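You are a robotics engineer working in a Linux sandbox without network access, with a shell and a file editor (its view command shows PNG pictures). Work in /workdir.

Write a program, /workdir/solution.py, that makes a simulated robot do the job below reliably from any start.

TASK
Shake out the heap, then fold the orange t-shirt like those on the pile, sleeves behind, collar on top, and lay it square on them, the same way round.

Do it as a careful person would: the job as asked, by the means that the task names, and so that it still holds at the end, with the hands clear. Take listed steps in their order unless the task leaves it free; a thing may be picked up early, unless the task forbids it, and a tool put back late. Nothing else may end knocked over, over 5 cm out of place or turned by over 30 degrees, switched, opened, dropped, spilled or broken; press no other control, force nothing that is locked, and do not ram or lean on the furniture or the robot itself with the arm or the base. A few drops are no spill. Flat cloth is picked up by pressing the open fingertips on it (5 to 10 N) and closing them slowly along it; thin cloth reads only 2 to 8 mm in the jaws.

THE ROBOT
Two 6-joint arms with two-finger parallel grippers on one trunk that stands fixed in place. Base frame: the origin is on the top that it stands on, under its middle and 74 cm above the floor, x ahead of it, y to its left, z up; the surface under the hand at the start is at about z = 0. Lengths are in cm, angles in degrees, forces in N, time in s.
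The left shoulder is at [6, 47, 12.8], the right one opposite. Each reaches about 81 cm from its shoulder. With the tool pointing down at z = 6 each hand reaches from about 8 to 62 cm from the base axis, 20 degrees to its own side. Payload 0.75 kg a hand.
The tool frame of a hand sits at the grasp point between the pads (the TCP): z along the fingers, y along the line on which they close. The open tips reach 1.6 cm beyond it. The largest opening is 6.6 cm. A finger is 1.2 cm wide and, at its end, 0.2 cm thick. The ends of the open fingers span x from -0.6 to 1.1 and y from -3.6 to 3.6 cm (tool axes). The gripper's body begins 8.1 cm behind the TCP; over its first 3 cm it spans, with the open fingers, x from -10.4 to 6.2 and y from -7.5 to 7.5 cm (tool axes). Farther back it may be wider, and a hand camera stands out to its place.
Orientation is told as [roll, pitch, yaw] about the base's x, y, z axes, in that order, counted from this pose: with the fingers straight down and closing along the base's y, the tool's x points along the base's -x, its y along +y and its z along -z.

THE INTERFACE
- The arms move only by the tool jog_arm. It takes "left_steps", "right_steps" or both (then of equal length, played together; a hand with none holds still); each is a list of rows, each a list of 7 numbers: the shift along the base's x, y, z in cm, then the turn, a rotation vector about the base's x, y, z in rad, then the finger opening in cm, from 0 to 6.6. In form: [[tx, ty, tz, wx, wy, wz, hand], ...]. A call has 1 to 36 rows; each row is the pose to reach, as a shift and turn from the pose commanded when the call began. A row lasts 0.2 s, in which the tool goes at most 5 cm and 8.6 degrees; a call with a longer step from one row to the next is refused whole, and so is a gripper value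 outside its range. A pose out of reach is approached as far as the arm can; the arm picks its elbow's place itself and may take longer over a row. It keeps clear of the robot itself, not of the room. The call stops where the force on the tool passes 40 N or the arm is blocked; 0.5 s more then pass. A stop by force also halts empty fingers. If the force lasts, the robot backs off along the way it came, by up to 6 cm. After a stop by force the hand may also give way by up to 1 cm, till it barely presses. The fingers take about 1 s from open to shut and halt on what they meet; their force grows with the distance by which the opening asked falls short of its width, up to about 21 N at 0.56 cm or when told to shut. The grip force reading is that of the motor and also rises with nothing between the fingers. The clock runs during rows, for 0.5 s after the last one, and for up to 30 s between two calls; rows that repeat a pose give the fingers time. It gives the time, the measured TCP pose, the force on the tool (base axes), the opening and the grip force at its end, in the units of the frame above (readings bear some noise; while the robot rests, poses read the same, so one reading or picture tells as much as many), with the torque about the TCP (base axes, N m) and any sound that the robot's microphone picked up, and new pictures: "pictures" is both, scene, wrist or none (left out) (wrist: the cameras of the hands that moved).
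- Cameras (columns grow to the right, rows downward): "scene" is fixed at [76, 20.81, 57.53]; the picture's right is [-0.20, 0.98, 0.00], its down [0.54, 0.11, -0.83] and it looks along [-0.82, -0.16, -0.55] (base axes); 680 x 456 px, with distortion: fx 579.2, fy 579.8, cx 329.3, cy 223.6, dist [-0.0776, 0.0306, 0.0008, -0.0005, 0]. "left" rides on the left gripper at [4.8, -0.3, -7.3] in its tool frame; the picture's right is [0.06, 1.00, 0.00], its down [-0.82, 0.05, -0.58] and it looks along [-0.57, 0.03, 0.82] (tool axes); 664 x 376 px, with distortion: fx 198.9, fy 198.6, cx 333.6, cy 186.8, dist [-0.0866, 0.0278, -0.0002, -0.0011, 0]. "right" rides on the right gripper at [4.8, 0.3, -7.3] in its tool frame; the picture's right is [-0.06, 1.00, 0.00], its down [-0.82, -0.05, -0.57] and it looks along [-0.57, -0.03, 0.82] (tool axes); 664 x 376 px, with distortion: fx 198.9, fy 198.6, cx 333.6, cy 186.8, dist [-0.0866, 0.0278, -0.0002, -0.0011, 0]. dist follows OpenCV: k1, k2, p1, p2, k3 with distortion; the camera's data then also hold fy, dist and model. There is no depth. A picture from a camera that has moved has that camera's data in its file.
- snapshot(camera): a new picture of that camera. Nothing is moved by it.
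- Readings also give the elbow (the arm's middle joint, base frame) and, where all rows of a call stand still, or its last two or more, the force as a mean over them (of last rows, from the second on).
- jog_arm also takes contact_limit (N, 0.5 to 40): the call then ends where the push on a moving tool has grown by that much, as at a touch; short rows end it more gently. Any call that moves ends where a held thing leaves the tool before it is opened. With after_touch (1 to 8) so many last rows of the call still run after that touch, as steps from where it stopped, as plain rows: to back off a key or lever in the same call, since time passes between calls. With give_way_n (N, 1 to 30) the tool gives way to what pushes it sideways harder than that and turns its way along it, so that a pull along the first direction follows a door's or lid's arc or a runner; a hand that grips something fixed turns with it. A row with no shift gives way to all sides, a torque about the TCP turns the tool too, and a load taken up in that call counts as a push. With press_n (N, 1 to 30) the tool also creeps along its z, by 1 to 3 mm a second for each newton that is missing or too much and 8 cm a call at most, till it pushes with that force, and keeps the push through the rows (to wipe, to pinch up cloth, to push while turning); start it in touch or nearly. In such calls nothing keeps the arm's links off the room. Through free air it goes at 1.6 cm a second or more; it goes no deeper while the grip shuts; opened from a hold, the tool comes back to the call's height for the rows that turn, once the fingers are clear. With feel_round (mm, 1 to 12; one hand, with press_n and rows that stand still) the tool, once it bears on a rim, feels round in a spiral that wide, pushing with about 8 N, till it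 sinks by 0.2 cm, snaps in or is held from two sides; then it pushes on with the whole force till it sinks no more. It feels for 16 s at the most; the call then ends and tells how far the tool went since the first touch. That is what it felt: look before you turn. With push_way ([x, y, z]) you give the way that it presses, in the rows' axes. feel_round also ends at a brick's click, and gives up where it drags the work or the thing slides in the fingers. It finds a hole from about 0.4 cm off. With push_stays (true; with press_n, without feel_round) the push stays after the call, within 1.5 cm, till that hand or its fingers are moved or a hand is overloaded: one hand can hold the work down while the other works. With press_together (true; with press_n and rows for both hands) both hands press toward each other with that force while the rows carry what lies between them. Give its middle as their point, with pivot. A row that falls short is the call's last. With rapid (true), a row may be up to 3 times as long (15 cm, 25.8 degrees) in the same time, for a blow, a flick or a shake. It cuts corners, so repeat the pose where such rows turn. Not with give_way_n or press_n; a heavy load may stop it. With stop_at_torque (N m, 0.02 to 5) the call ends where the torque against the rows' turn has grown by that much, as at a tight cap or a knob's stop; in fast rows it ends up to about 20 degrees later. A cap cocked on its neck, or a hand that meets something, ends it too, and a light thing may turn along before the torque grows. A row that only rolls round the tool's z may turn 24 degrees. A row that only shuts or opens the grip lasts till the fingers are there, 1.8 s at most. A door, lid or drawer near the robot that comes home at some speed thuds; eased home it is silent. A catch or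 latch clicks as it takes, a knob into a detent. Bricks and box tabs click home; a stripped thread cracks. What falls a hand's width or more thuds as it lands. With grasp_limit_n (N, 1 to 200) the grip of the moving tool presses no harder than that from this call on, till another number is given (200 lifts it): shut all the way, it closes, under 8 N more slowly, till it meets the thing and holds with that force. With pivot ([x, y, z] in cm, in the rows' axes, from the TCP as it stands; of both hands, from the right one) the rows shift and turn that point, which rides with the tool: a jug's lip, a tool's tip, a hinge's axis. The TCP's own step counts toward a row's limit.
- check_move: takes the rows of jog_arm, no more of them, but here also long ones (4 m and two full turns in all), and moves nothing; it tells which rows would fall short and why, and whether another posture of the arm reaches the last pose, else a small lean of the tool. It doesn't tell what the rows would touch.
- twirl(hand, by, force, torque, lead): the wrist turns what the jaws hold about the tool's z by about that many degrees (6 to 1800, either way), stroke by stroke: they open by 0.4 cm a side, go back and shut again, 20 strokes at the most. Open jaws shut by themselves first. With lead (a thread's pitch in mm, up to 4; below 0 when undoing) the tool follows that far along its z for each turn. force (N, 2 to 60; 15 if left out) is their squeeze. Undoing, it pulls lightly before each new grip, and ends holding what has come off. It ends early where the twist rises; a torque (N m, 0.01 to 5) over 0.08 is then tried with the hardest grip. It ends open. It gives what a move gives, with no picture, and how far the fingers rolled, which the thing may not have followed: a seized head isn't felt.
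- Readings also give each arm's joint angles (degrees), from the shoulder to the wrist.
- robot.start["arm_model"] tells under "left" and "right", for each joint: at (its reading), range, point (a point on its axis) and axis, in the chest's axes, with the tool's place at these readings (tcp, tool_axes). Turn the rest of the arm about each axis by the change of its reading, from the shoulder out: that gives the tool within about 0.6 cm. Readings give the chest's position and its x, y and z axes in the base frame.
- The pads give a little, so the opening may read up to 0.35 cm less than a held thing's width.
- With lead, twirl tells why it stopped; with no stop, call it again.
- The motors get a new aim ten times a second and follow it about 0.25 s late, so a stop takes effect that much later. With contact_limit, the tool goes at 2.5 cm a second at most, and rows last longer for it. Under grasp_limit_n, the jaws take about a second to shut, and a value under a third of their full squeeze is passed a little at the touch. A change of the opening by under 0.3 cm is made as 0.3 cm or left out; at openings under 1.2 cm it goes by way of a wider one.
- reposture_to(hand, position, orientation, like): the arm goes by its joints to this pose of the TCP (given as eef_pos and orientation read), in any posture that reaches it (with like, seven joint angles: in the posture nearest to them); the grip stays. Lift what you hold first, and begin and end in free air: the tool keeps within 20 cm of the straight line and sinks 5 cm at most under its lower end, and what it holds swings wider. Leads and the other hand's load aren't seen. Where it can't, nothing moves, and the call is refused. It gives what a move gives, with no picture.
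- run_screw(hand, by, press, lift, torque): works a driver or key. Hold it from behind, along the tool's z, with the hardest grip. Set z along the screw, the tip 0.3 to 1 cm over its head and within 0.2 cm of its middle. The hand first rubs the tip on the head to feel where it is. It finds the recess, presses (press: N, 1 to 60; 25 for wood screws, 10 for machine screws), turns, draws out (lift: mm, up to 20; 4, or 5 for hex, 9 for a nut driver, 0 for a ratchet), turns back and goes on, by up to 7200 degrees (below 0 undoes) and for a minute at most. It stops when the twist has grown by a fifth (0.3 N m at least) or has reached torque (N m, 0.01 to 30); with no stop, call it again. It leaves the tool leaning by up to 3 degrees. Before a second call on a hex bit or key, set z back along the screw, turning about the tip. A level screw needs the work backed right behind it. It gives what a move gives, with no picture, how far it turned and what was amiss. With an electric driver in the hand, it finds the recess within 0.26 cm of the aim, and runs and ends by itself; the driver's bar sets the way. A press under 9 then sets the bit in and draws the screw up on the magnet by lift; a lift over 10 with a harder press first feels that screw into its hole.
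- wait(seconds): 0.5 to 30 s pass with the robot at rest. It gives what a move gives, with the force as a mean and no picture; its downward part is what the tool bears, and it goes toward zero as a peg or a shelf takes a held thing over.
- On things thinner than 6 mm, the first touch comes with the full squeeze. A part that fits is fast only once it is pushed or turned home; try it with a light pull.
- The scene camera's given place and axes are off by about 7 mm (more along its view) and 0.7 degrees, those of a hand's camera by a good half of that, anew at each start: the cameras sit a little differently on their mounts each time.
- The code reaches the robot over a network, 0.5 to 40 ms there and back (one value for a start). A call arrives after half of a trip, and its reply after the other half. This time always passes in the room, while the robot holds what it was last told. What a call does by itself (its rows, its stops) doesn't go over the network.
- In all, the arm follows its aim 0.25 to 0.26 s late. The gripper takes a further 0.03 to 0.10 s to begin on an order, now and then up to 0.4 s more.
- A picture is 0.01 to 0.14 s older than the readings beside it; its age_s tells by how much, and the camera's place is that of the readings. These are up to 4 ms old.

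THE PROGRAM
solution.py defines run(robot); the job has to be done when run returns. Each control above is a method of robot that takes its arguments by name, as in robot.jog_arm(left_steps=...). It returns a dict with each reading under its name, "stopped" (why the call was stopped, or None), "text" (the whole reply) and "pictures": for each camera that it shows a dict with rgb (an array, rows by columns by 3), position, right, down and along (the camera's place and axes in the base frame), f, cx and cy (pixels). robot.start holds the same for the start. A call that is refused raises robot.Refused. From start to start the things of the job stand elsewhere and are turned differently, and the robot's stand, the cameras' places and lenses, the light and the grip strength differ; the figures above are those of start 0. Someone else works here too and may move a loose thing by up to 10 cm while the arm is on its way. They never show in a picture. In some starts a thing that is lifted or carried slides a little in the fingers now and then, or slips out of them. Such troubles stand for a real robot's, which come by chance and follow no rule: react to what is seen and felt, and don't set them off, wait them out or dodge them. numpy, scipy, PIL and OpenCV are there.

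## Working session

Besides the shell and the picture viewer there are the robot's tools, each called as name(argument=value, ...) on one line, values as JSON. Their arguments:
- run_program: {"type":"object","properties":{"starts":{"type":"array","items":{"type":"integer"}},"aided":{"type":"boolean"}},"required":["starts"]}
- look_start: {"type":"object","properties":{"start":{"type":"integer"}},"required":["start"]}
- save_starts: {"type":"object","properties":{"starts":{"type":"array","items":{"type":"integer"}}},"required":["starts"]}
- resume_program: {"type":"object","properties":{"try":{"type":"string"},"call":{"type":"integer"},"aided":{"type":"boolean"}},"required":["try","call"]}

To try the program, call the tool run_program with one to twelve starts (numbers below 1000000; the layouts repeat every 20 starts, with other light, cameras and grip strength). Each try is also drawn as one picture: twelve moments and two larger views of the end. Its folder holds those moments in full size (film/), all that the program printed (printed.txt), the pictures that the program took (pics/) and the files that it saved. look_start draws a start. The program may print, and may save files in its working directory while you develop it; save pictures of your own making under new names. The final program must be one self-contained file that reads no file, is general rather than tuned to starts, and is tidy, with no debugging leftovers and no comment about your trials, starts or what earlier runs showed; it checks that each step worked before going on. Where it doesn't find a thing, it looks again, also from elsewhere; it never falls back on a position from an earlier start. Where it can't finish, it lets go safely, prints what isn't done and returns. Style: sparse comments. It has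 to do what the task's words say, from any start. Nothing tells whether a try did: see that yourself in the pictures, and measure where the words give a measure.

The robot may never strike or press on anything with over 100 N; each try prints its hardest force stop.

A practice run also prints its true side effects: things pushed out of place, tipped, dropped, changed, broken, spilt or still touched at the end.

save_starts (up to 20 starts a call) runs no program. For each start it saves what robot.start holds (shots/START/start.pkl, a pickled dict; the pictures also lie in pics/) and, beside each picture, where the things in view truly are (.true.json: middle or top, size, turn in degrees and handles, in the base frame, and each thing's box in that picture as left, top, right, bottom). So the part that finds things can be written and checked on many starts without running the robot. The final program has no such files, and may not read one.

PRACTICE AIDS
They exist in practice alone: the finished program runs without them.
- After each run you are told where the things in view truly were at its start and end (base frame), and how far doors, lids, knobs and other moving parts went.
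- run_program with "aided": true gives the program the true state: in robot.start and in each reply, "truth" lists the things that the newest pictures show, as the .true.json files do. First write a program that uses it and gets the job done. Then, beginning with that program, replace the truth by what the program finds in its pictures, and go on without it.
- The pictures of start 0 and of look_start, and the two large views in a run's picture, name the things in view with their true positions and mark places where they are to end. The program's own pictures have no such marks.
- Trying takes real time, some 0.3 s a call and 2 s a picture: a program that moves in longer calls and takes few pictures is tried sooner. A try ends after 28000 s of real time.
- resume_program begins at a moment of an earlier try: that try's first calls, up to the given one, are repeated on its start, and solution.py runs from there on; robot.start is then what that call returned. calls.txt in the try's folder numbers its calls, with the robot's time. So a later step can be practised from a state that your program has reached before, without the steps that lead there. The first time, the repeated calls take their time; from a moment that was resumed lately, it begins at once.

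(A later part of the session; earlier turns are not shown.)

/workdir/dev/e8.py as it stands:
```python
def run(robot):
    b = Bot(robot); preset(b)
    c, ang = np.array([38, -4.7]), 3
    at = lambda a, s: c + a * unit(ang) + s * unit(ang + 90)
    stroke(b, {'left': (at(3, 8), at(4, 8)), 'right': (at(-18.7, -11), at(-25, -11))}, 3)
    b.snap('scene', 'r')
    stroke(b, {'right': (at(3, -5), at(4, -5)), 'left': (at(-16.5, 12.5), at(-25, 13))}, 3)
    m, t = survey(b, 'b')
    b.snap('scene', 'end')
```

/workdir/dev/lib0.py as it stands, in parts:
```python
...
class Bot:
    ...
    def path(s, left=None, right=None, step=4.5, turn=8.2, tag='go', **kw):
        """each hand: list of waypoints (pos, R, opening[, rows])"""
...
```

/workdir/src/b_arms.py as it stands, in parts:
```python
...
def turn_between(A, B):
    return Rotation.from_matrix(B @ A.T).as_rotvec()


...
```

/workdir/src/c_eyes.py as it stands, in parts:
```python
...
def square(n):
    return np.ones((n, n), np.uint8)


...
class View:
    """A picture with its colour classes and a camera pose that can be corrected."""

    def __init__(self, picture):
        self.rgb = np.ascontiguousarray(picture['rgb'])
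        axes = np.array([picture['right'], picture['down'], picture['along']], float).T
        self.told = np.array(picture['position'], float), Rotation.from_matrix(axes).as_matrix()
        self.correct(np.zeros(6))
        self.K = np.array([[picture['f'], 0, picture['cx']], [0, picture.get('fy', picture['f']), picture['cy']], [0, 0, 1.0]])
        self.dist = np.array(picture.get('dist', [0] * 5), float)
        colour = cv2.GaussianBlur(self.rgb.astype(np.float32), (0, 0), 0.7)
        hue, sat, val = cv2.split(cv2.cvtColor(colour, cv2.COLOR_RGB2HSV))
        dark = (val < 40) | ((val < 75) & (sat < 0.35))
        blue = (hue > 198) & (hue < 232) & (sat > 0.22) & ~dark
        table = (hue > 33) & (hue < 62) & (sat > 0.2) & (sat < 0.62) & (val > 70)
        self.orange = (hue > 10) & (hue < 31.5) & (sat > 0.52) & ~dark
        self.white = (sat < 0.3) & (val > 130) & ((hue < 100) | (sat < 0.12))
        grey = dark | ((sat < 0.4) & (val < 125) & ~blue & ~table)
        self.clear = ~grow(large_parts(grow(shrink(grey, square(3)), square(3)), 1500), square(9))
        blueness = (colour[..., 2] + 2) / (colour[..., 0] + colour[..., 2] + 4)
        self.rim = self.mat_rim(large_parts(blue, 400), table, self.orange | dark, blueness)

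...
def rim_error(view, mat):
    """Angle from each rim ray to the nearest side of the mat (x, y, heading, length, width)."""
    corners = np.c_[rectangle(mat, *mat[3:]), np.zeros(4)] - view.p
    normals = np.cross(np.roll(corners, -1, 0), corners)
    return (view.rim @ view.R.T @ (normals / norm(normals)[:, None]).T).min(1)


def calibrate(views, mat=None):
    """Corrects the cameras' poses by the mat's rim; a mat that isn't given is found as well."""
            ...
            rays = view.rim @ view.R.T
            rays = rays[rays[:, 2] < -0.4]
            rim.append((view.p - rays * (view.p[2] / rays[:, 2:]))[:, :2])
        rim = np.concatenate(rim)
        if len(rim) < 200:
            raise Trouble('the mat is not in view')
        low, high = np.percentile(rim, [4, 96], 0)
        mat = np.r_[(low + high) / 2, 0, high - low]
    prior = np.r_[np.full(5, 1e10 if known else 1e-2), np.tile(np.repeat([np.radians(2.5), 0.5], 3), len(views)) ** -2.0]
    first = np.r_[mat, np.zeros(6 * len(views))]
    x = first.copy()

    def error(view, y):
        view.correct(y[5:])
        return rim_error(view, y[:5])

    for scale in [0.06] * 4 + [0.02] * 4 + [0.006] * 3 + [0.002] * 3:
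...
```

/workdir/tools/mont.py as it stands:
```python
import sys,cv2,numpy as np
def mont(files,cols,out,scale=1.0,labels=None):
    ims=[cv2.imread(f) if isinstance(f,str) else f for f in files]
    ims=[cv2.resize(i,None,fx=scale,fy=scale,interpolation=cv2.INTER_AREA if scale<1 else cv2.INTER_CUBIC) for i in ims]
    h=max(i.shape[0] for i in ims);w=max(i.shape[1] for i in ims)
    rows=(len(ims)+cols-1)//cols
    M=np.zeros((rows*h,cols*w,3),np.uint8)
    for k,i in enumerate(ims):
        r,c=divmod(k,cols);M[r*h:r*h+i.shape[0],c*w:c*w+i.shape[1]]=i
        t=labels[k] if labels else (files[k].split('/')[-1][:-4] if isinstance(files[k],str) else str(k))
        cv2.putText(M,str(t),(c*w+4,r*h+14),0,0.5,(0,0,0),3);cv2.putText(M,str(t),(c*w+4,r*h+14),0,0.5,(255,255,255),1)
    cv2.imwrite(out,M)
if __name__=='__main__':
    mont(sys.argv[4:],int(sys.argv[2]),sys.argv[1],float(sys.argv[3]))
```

```bash
cd /workdir && ls runs/018_start3 runs/020_start3 runs/025_start3; grep -n "def run" -A32 dev/e8.py; for r in 018 020; do f=$(ls runs/${r}_start3/*.py 2>/dev/null | head -1); [ -n "$f" ] && grep -n "^def run" -A40 $f; done; python3 - <<'E'
import sys,glob,cv2
sys.path[:0]=['tools']
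from mont import mont
fs=sorted(glob.glob('runs/018_start3/o*.png'))[-3:]+sorted(glob.glob('runs/020_start3/o*.png'))[-2:]+sorted(glob.glob('runs/025_start3/o*.png'))[-1:]
ims=[cv2.resize(cv2.imread(f)[30:340,140:500],None,fx=1.5,fy=1.5) for f in fs]
ims+=[cv2.imread(f)[:,70:610] for f in sorted(glob.glob('runs/025_start3/s*.png'))[:3]]
mont(ims,3,'v/a.png',1,[f[5:] for f in fs]+['']*3)
E
```

```text
runs/018_start3:
calls.txt
film
film.png
log.txt
o006_flat.pkl
o006_flat.png
o032_sides.pkl
o032_sides.png
p005_left_flat.pkl
p005_right_flat.pkl
p006_left_flat.pkl
p006_right_flat.pkl
p031_left_sides.pkl
p031_right_sides.pkl
p032_left_sides.pkl
p032_right_sides.pkl
pics
printed.txt
s012_scene_over.pkl
s012_scene_over.png
s018_scene_over.pkl
s018_scene_over.png
s024_scene_over.pkl
s024_scene_over.png
s030_scene_over.pkl
s030_scene_over.png
solution.py

runs/020_start3:
calls.txt
film
film.png
log.txt
o010_half.pkl
o010_half.png
p009_left_half.pkl
p009_right_half.pkl
p010_left_half.pkl
p010_right_half.pkl
pics
printed.txt
s004_scene_pinch.pkl
s004_scene_pinch.png
s006_scene_over.pkl
s006_scene_over.png
s011_scene_end.pkl
s011_scene_end.png
solution.py

runs/025_start3:
calls.txt
film
film.png
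log.txt
o011_flipped.pkl
o011_flipped.png
p010_left_flipped.pkl
p010_right_flipped.pkl
p011_left_flipped.pkl
p011_right_flipped.pkl
pics
printed.txt
s006_scene_hang.pkl
s006_scene_hang.png
s008_scene_laid.pkl
s008_scene_laid.png
s012_scene_end.pkl
s012_scene_end.png
s015_scene_push.pkl
s015_scene_push.png
s017_scene_pile.pkl
s017_scene_pile.png
solution.py
1:def run(robot):
2-    b = Bot(robot); preset(b)
3-    c, ang = np.array([38, -4.7]), 3
4-    at = lambda a, s: c + a * unit(ang) + s * unit(ang + 90)
5-    stroke(b, {'left': (at(3, 8), at(4, 8)), 'right': (at(-18.7, -11), at(-25, -11))}, 3)
6-    b.snap('scene', 'r')
7-    stroke(b, {'right': (at(3, -5), at(4, -5)), 'left': (at(-16.5, 12.5), at(-25, 13))}, 3)
8-    m, t = survey(b, 'b')
9-    b.snap('scene', 'end')
495:def run(robot):
496-    b = Bot(robot); preset(b)
497-    probe(b)
498-    pose = np.array([32.9, -3.55, -1.0])
499-    stroke(b, {h: (place(pose, [13, SIDE[h] * 10]), place(pose, [17.5, SIDE[h] * 10])) for h in SH}, 3)
500-    m, t = survey(b, 'flat')
501-    q, pose = fit_pattern(m); log('fit', q, pose)
502-    f = 9.9
503-    for a, s in ((-18, 13.8), (7.5, 19.5)):
504-        for h in SH:
505-            k = SIDE[h]; at = lambda a, s: place(pose, [a, k * s])
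506-            pinch(b, {h: edge_grasp(h, at(a, s), pose[2] + 90)}, 4)
507-            b.one(h, *[(p, None, 0) for p in arc(at(a, s), at(a, 2 * f - s), z0=3.5, z1=4.5 + (h == 'right') * .5)])
508-            let_go(b, {h: -k * unit(pose[2] + 90)}, 3 if a < 0 else 4.5)
509-            b.one(h, ([32, pose[1] + k * 22, 22], ypr(0)))
510-            b.snap('scene', 'over')
511-    m, t = survey(b, 'sides')
478:def run(robot):
479-    b = Bot(robot); preset(b)
480-    pose = np.array([36, -3.4, 1.0])
481-    P = {h: place(pose, [-20, SIDE[h] * 7.6]) for h in SH}
482-    R = {h: ypr(-85 * SIDE[h], 28) for h in SH}
483-    b.path(**{h: [(np.r_[P[h], 0] - 20 * R[h][:, 2], R[h], 4)] for h in SH})
484-    pinch(b, {h: (np.r_[P[h], 0], R[h]) for h in SH}, 4)
485-    b.snap('scene', 'pinch')
486-    way = {h: [(p, ypr(-(85 - 2 * i) * SIDE[h], 28), 0) for i, p in enumerate(arc(P[h], place(pose, [16, SIDE[h] * 7.6]), n=12, rise=0.8, z0=3.5, z1=4.5))] for h in SH}
487-    b.path(**way)
488-    b.snap('scene', 'over')
489-    let_go(b, {h: unit(0) for h in SH})
490-    b.path(**{h: [(b.pos(h) + [-5, SIDE[h] * 8, 5],)] for h in SH})
491-    m, t = survey(b, 'half')
492-    b.snap('scene', 'end')
```

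View /workdir/v/a.png

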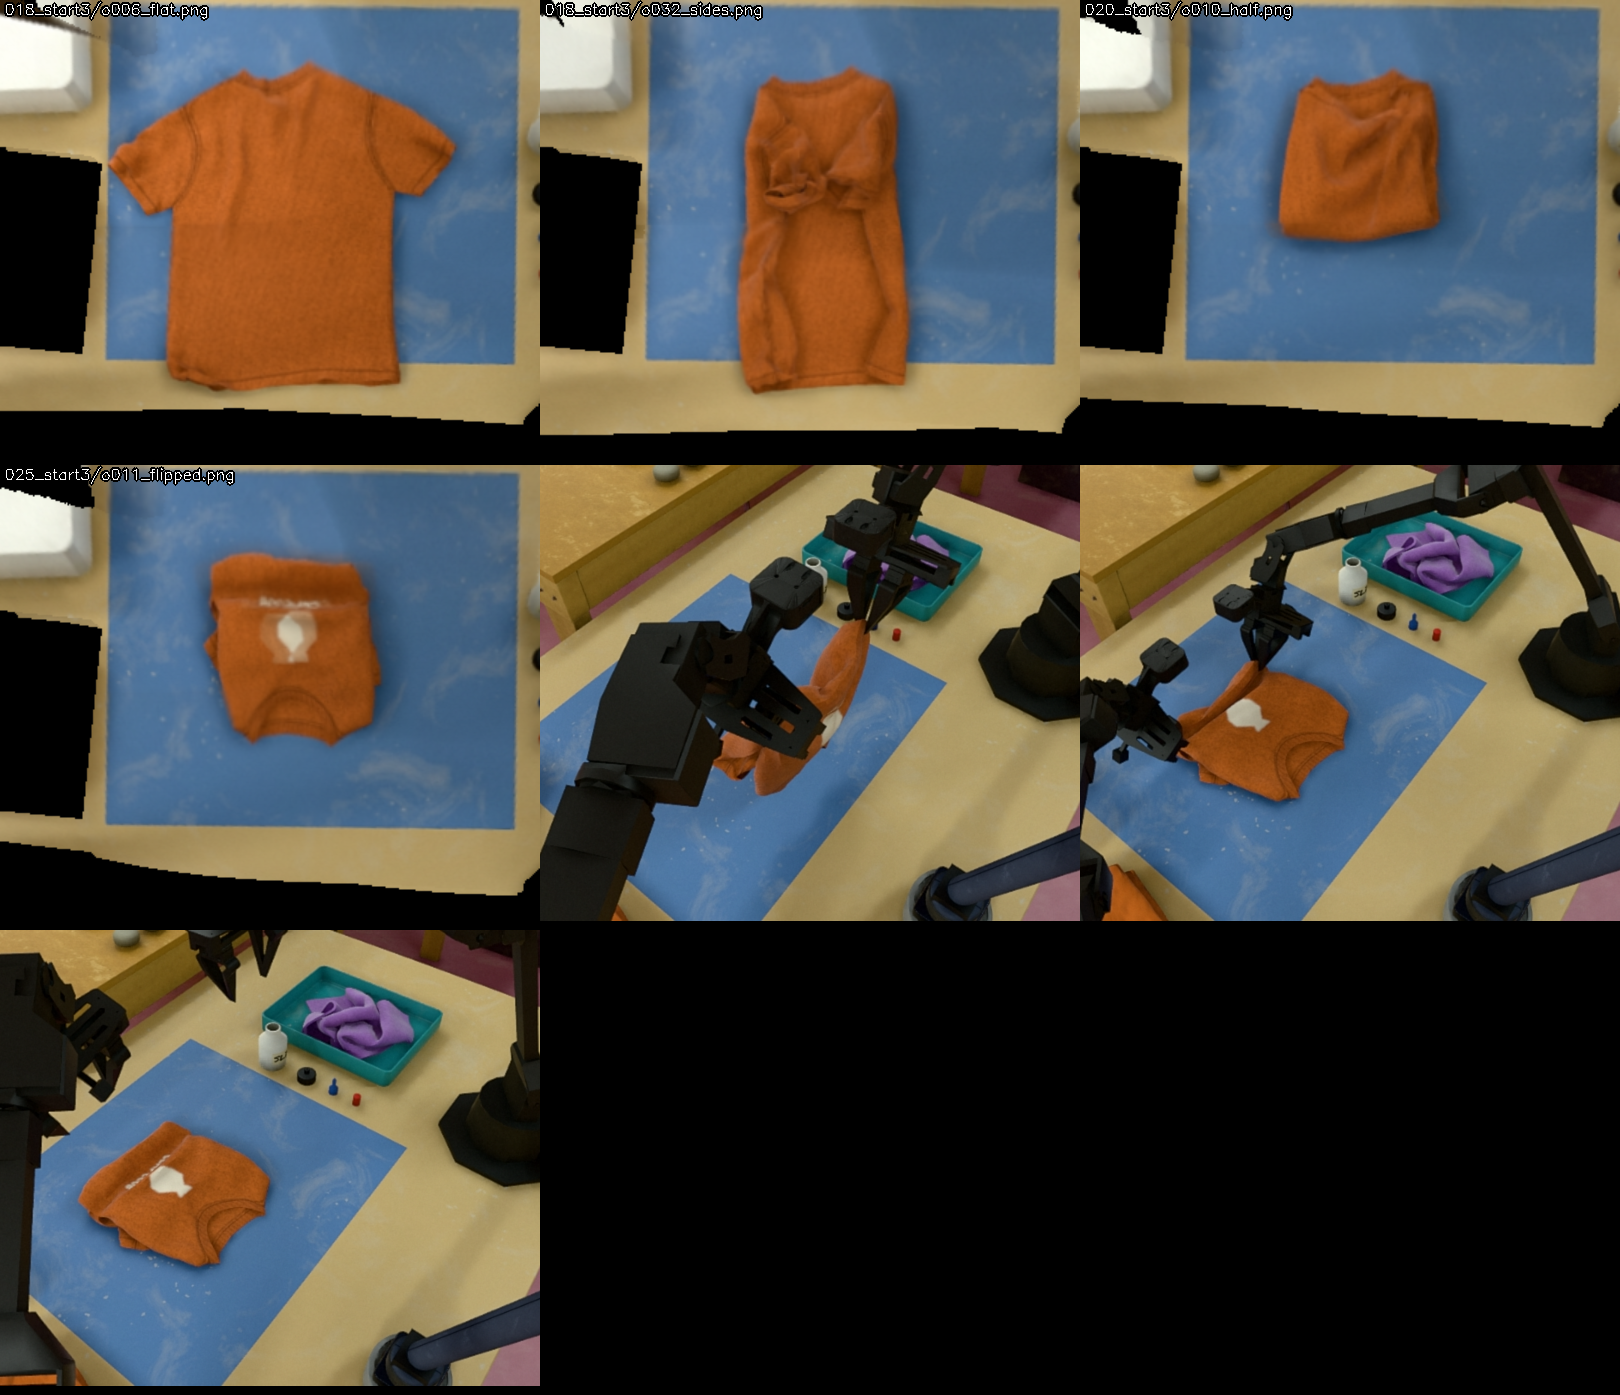

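```bash
cd /workdir && python3 - <<'E'
import sys,glob,cv2
sys.path[:0]=['tools']
from mont import mont
fs=['1/o055','2/o055','3/o094','4/o082','6/o051','6/o076','9/o067','13/o080','1/o067','7/o073','13/o093','7/o061']
ims=[cv2.resize(cv2.imread('runs/029_start'+f+'.png')[30:330,185:465],None,fx=1.6,fy=1.6,interpolation=cv2.INTER_CUBIC) for f in fs]
mont(ims,4,'v/a.png',1,fs)
E
```

```text
(no output)
```

View /workdir/v/a.png

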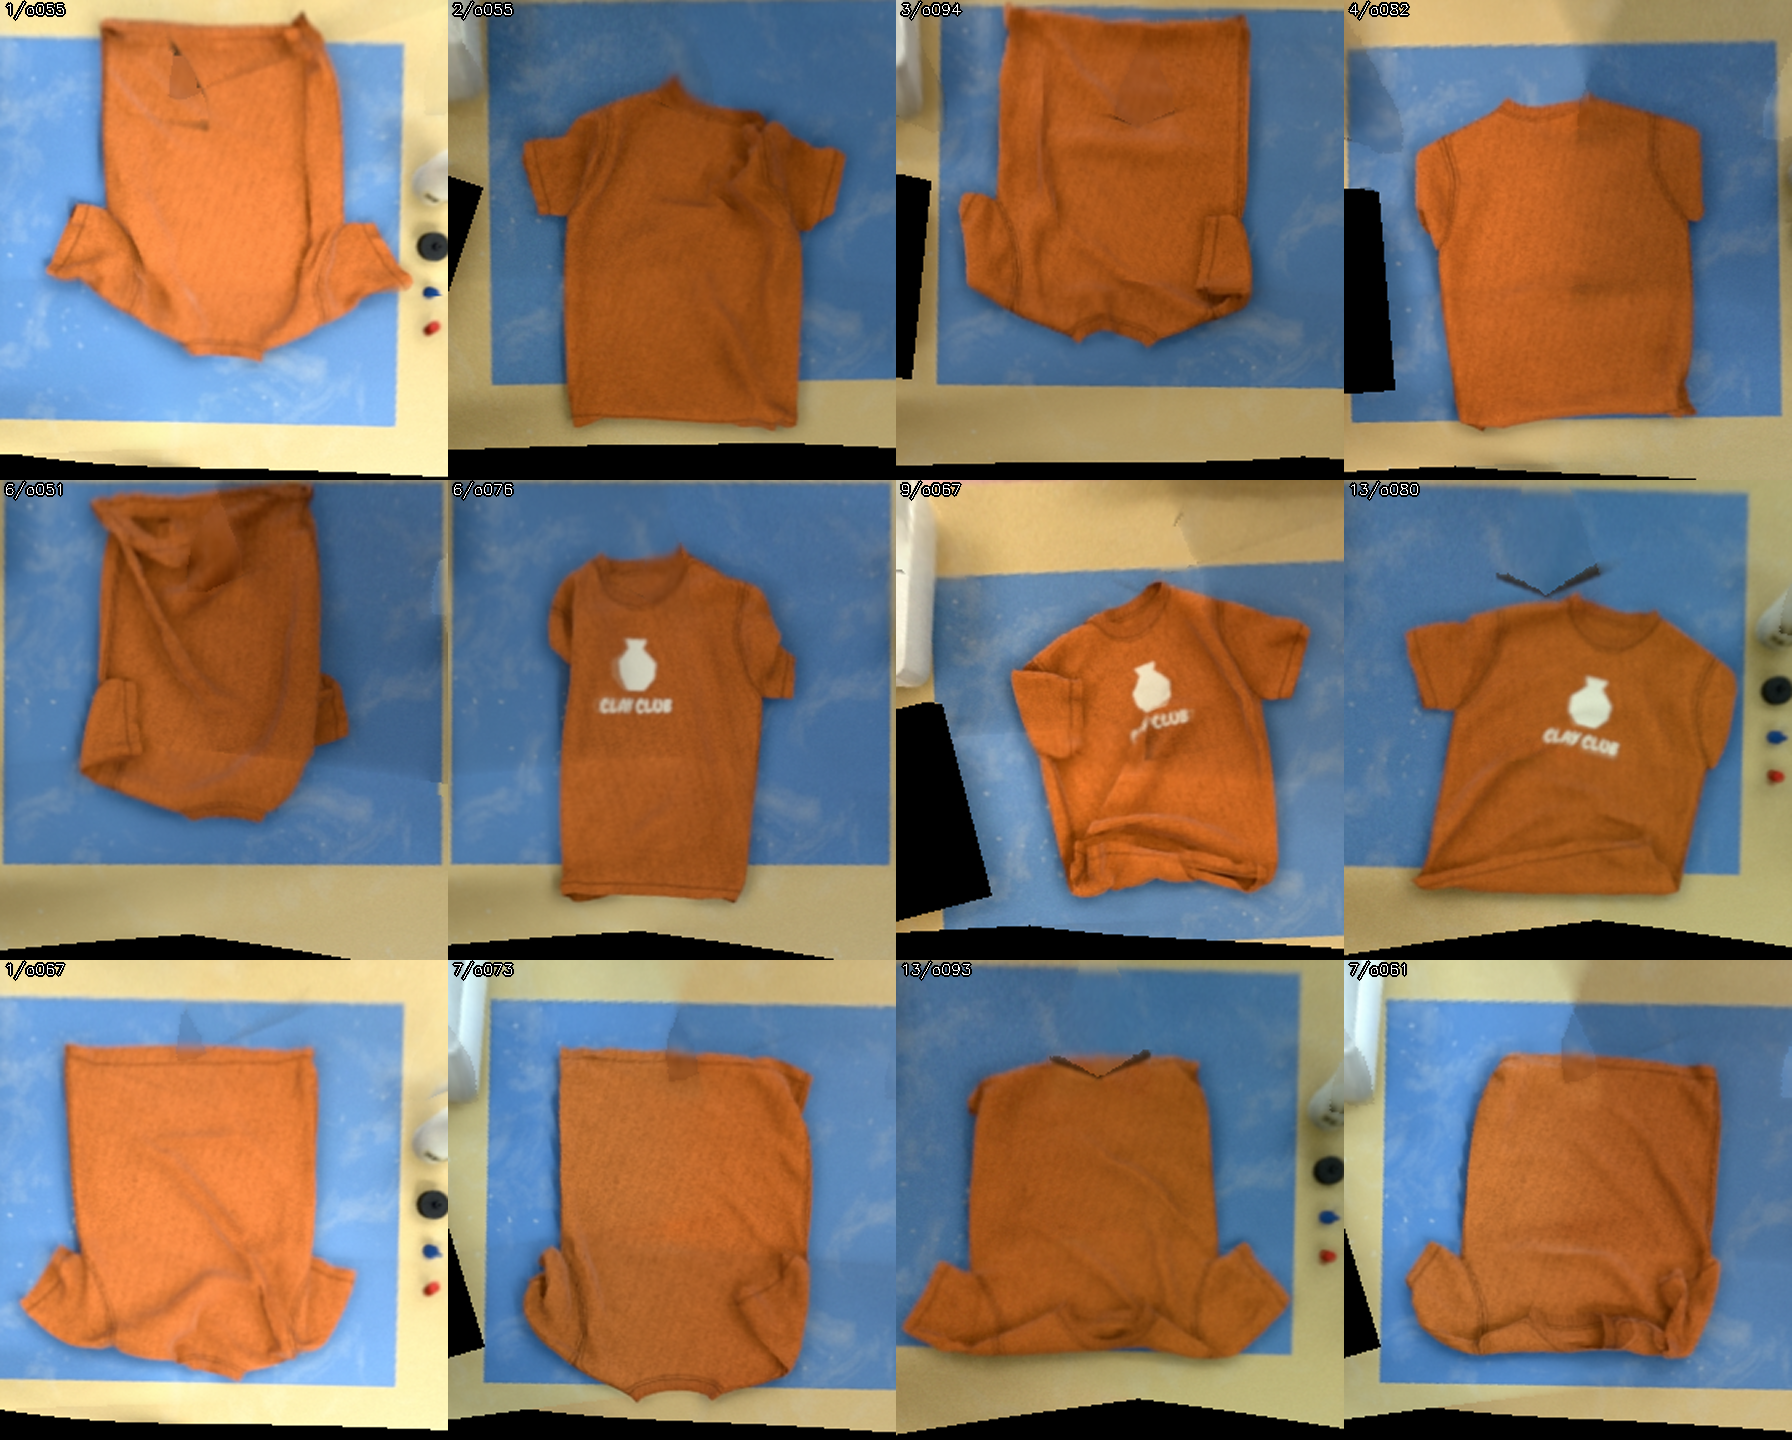

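```bash
cd /workdir
python3 - <<'E'
import json,glob,numpy as np
for k in range(20):
    T={}
    for f in glob.glob(f'shots/{k}/**/*.true.json',recursive=True):
        d=json.load(open(f)); d=d if isinstance(d,list) else d.get('things') or d
        for t in d: T[t['name']+str(t.get('centre'))]=t
    if k==0: print(list(T.values())[:12])
    print(k,[(t['name'][:14],t.get('centre',[0])[:2],t.get('yaw')) for t in T.values() if t.get('centre',[0,0])[1]>15 and t['centre'][2]>1.5 or 'mat' in t['name']])
E
ls runs/029_start13/pics | head -20
```

```text
[{'name': 'orange t-shirt', 'centre': [29.5, 8.0, 3.2], 'corners': [[39.3, 5.5, 0.6], [30.6, 17.3, 0.5], [19.9, 13.9, 1.1], [29.0, -3.2, 0.8]], 'top_z': 10.9, 'own_corners': [[22.5, 7.8, 0.2], [28.6, 7.9, 0.2], [32.5, -1.6, 0.1], [23.8, 16.0, 0.5]], 'lies_open': 0.19, 'neck': [37.9, 8.2, 0.3], 'box': [165, 1, 281, 128]}, {'name': 'folded orange t-shirt', 'centre': [34.8, 32.9, 3.1], 'size': [18.9, 22.9, 2.1], 'yaw': -85.0, 'tilt': 0, 'foot_top_z': [2.1, 4.2], 'box': [309, 38, 420, 166]}, {'name': 'trailer nozzle', 'centre': [35.0, -28.8, 1.7], 'size': [1.8, 1.8, 3.4], 'yaw': -90.0, 'tilt': 0, 'foot_top_z': [0.0, 3.4], 'box': [16, 86, 56, 99]}, {'name': 'folded orange t-shirt', 'centre': [35.0, 32.3, 1.0], 'size': [18.9, 22.9, 2.1], 'yaw': -88.0, 'tilt': 0, 'foot_top_z': [-0.2, 2.2], 'box': [309, 36, 408, 150]}, {'name': 'nozzle cap', 'centre': [30.2, -28.8, 1.0], 'size': [1.5, 1.5, 2.0], 'yaw': -90.0, 'tilt': 0, 'foot_top_z': [0.0, 2.0], 'box': [-15, 51, 25, 66]}, {'name': 'trailer lid', 'centre': [40.8, -28.8, 1.3], 'size': [3.5, 3.5, 2.5], 'yaw': -90.0, 'tilt': 0, 'foot_top_z': [0.0, 2.5], 'box': [52, 115, 86, 135]}, {'name': 'slip trailer bottle', 'centre': [48.5, -28.8, 4.2], 'size': [5.2, 5.2, 8.4], 'yaw': -90.0, 'tilt':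 0, 'foot_top_z': [0.0, 8.4], 'box': [44, 146, 112, 177]}]
0 [('folded orange ', [34.8, 32.9], -85.0)]
1 [('folded orange ', [29.5, 39.7], -104.0)]
2 [('folded orange ', [35.4, 35.0], -110.0), ('shirt basket', [64.1, 34.2], -88.0)]
3 [('folded orange ', [32.7, 32.8], -96.0), ('shirt basket', [61.6, 35.9], -87.0)]
4 [('folded orange ', [29.6, 30.7], -87.0), ('shirt basket', [58.7, 41.5], -89.0)]
5 [('folded orange ', [32.6, 45.7], -79.0), ('shirt basket', [61.8, 43.5], -91.0)]
6 [('folded orange ', [31.6, 38.4], -85.0)]
7 [('folded orange ', [26.7, 33.8], -73.0), ('shirt basket', [59.6, 34.0], -94.0)]
8 [('folded orange ', [32.2, 26.0], -71.0)]
9 [('folded orange ', [25.5, 26.5], -78.0), ('shirt basket', [54.0, 32.7], -95.0)]
10 [('folded orange ', [34.6, 35.4], -83.0)]
11 [('folded orange ', [30.9, 35.6], -85.0)]
12 [('folded orange ', [31.8, 26.6], -68.0)]
13 [('folded orange ', [32.5, 44.8], -107.0)]
14 [('folded orange ', [30.5, 36.8], -88.0), ('shirt basket', [62.5, 35.2], -98.0)]
15 [('folded orange ', [35.2, 30.2], -92.0)]
16 [('folded orange ', [31.9, 29.7], -75.0)]
17 [('folded orange ', [31.5, 34.9], -68.0)]
18 [('folded orange ', [34.8, 28.5], -79.0)]
19 [('folded orange ', [33.4, 38.6], -90.0), ('shirt basket', [63.0, 36.2], -82.0)]
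000_left.json
000_left.png
000_right.json
000_right.png
000_scene.json
000_scene.png
001_left.json
001_left.png
001_right.json
001_right.png
002_left.json
002_left.png
002_right.json
002_right.png
003_left.json
003_left.png
004_left.json
004_left.png
006_left.json
006_left.png
```

```bash
cd /workdir && cat > tools/pics.py <<'E'
import json,glob,os,sys
for f in 'a_head b_arms c_eyes d_shape'.split(): exec(open(f'/workdir/src/{f}.py').read())
np.set_printoptions(precision=2,suppress=True)
def load(f):
    d=json.load(open(f[:-3]+'json')); d['rgb']=cv2.imread(f)[...,::-1]; return d
E
cat runs/029_start13/pics/000_scene.json; cat > /tmp/c.py <<'E'
exec(open('tools/pics.py').read())
sys.path[:0]=['tools']
from mont import mont
ims=[]
for d in sorted(glob.glob('runs/029*')):
    fs=sorted(glob.glob(d+'/pics/00[1-4]_*.png'))
    V=[View(load(f)) for f in fs]; S=View(load(d+'/pics/000_scene.png'))
    a=calibrate(V); b=calibrate(V+[S]); 
    print(d[14:],a,b,len(S.rim),np.degrees(turn_between(S.told[1],S.R)),S.p-S.told[0],np.median(np.abs(rim_error(S,b)))*579)
    im=V[2].rgb[...,::-1].copy(); im[~V[2].clear]=im[~V[2].clear]//2+np.array([0,100,0],np.uint8); ims.append(im[:230,130:530])
mont(ims,4,'v/a.png',1,['']*12)
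E
python3 /tmp/c.py
```

```text
{"position": [64.51, 27.19, 64.82], "right": [-0.4563, 0.8898, 0.0], "down": [0.5834, 0.2991, -0.7551], "along": [-0.672, -0.3445, -0.6556], "f": 579.2, "cx": 329.3, "cy": 223.6, "fy": 579.8, "dist": [-0.0776, 0.0306, 0.0008, -0.0005, 0], "model": "radial", "age_s": 0.056}0 [42.18  2.31  0.14 47.92 54.94] [42.16  2.25  0.05 47.94 54.98] 267 [-0.16 -0.56 -0.37] [ 0.08  0.12 -0.18] 0.09776067123797255
1 [37.42  2.55 -1.2  48.24 55.18] [37.43  2.58 -0.85 48.5  55.39] 300 [ 1.05 -0.18 -1.31] [ 0.55  0.09 -0.4 ] 0.13566267728431708
12 [41.63 -7.86 -1.08 48.01 55.16] [41.65 -7.88 -1.12 48.03 55.18] 300 [ 0.43  0.24 -0.68] [-0.11  0.02 -0.11] 0.11829877296375499
13 [41.54  2.69 -1.34 48.25 55.59] [41.45  2.76 -1.37 48.04 55.3 ] 300 [-0.89 -0.11 -0.81] [-0.06  0.04  0.79] 0.15737694382335554
2 [42.55 -7.67  0.82 48.19 55.51] [42.39 -7.63  0.32 48.2  55.29] 300 [ 0.62  0.18 -0.08] [ 0.26 -0.3   0.27] 0.15803876437569425
3 [41.72 -7.52 -0.58 47.76 54.83] [41.76 -7.54 -0.5  48.05 55.02] 300 [ 0.49 -0.71 -0.47] [ 0.45 -0.2  -0.34] 0.1388115280723616
4 [37.33 -2.37  0.85 47.28 54.18] [37.06 -2.86  0.01 47.82 54.74] 300 [ 0.08  0.72 -0.4 ] [ 1.28  0.58 -0.43] 0.14822642862786822
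5 [41.9   2.71  0.36 48.3  55.41] [41.71  2.61  0.08 48.12 55.19] 300 [0.07 0.44 0.38] [0.29 0.29 0.27] 0.11236194412217314
6 [42.23 -2.84 -0.16 48.26 55.28] [42.   -2.77 -0.26 47.97 54.9 ] 300 [-0.36 -0.19  0.39] [0.38 0.15 0.84] 0.12271681864892071
7 [36.98 -7.23 -0.95 48.45 55.73] [36.9  -7.13 -0.8  48.3  55.54] 300 [ 0.14 -0.61 -0.88] [ 0.08 -0.02  0.16] 0.07134763336004861
8 [42.26 -6.98 -0.07 48.23 55.2 ] [42.23 -7.08 -0.09 48.26 55.28] 300 [0.   0.04 0.43] [0.16 0.23 0.05] 0.1835706010962487
9 [31.76 -6.82  2.24 47.27 54.17] [31.8  -7.34  1.24 47.8  54.81] 300 [ 0.48 -0.83  1.77] [-0.19  0.67 -0.27] 0.1430123505540843
```

View /workdir/v/a.png

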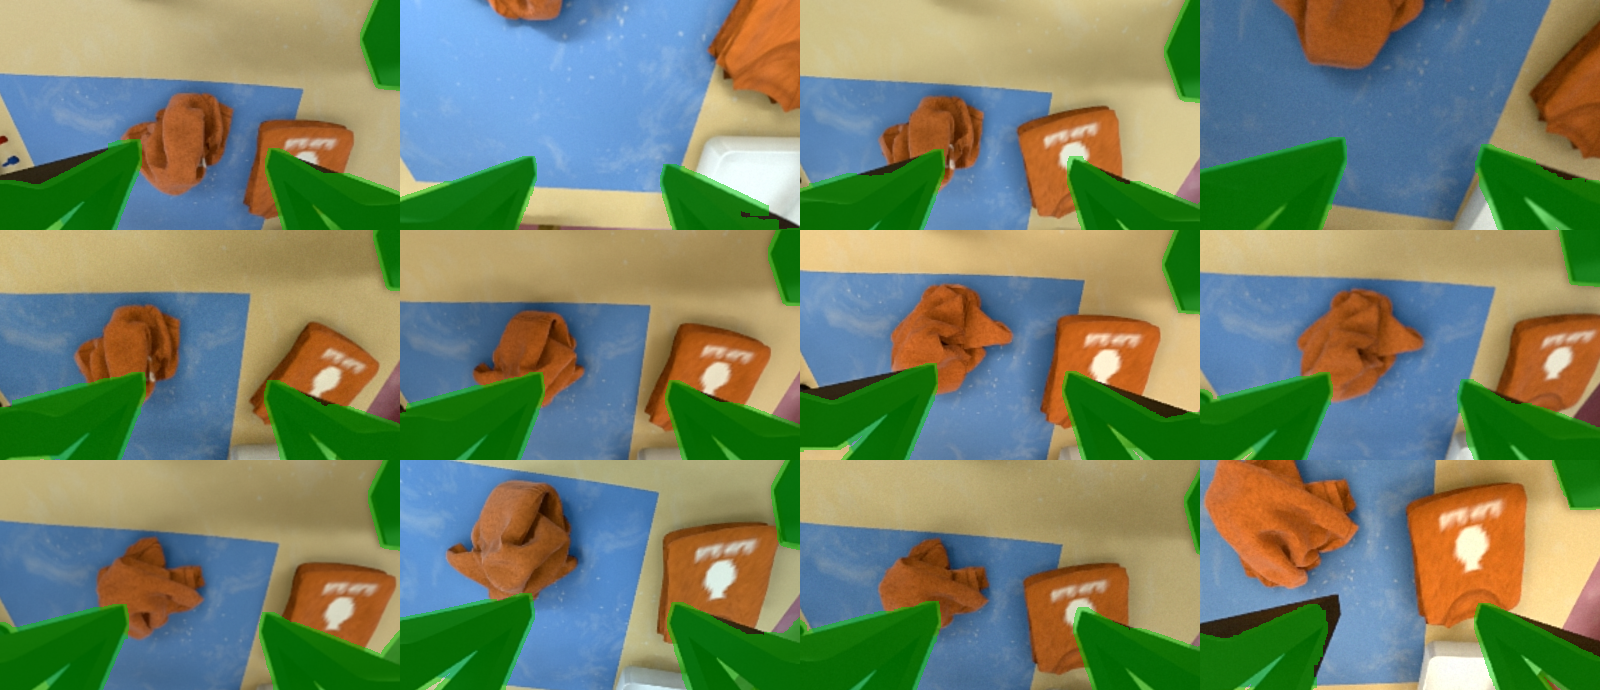

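```bash
cd /workdir && python3 - <<'E'
import re
p='src/c_eyes.py'; s=open(p).read()
s=s.replace("def __init__(self, picture):\n","def __init__(self, picture, doubt=2.5):\n        self.doubt = np.repeat([np.radians(doubt), 0.5], 3)\n")
s=s.replace("np.tile(np.repeat([np.radians(2.5), 0.5], 3), len(views)) ** -2.0]","np.concatenate([view.doubt for view in views]) ** -2.0]")
s=s.replace("grey = dark | ((sat < 0.4) & (val < 125) & ~blue & ~table)","grey = dark | ((((sat < 0.4) & (val < 125)) | ((sat < 0.66) & (val < 72))) & ~blue & ~table)")
s=s.replace("1500), square(9))","1500), square(13))")
open(p,'w').write(s)
E
sed -i "s/S=View(load(d+'\/pics\/000_scene.png'))/S=View(load(d+'\/pics\/000_scene.png'),0.5)/" /tmp/c.py; python3 /tmp/c.py | cut -c1-100
```

```text
0 [42.18  2.31  0.14 47.92 54.94] [42.12  2.32  0.35 47.95 54.96] 267 [-0.04 -0.37 -0.16] [ 0.21  0.
1 [37.42  2.55 -1.2  48.24 55.18] [37.52  2.69 -0.23 48.45 55.44] 300 [ 0.8  -0.12 -0.74] [ 0.44  0.
12 [41.63 -7.86 -1.08 48.01 55.16] [41.77 -7.81 -0.8  48.02 55.18] 300 [ 0.31  0.24 -0.37] [-0.26  0
13 [41.54  2.69 -1.34 48.25 55.59] [41.49  2.91 -0.82 47.99 55.26] 300 [-0.61  0.01 -0.4 ] [ 0.04 -0
2 [42.55 -7.67  0.82 48.19 55.51] [42.43 -7.62  0.45 48.24 55.29] 300 [ 0.47  0.13 -0.  ] [ 0.25 -0.
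3 [41.72 -7.52 -0.58 47.76 54.83] [41.79 -7.49 -0.18 48.01 55.07] 300 [ 0.3  -0.54 -0.18] [ 0.53 -0.
4 [37.33 -2.37  0.85 47.28 54.18] [37.11 -2.81  0.19 47.88 54.74] 300 [ 0.04  0.59 -0.24] [ 1.3   0.
5 [41.9   2.71  0.36 48.3  55.41] [41.73  2.57 -0.12 48.13 55.2 ] 300 [0.02 0.31 0.22] [0.2  0.24 0.
6 [42.23 -2.84 -0.16 48.26 55.28] [41.97 -2.74 -0.31 47.96 54.88] 300 [-0.26 -0.11  0.24] [ 0.49 -0.
7 [36.98 -7.23 -0.95 48.45 55.73] [36.86 -7.15 -0.34 48.32 55.55] 300 [ 0.19 -0.47 -0.44] [0.25 0.22
8 [42.26 -6.98 -0.07 48.23 55.2 ] [42.2  -7.13 -0.27 48.25 55.27] 300 [0.02 0.06 0.26] [0.07 0.27 0.
9 [31.76 -6.82  2.24 47.27 54.17] [31.83 -7.35  0.25 47.91 54.87] 300 [ 0.24 -0.29  0.79] [-0.31  0.
```

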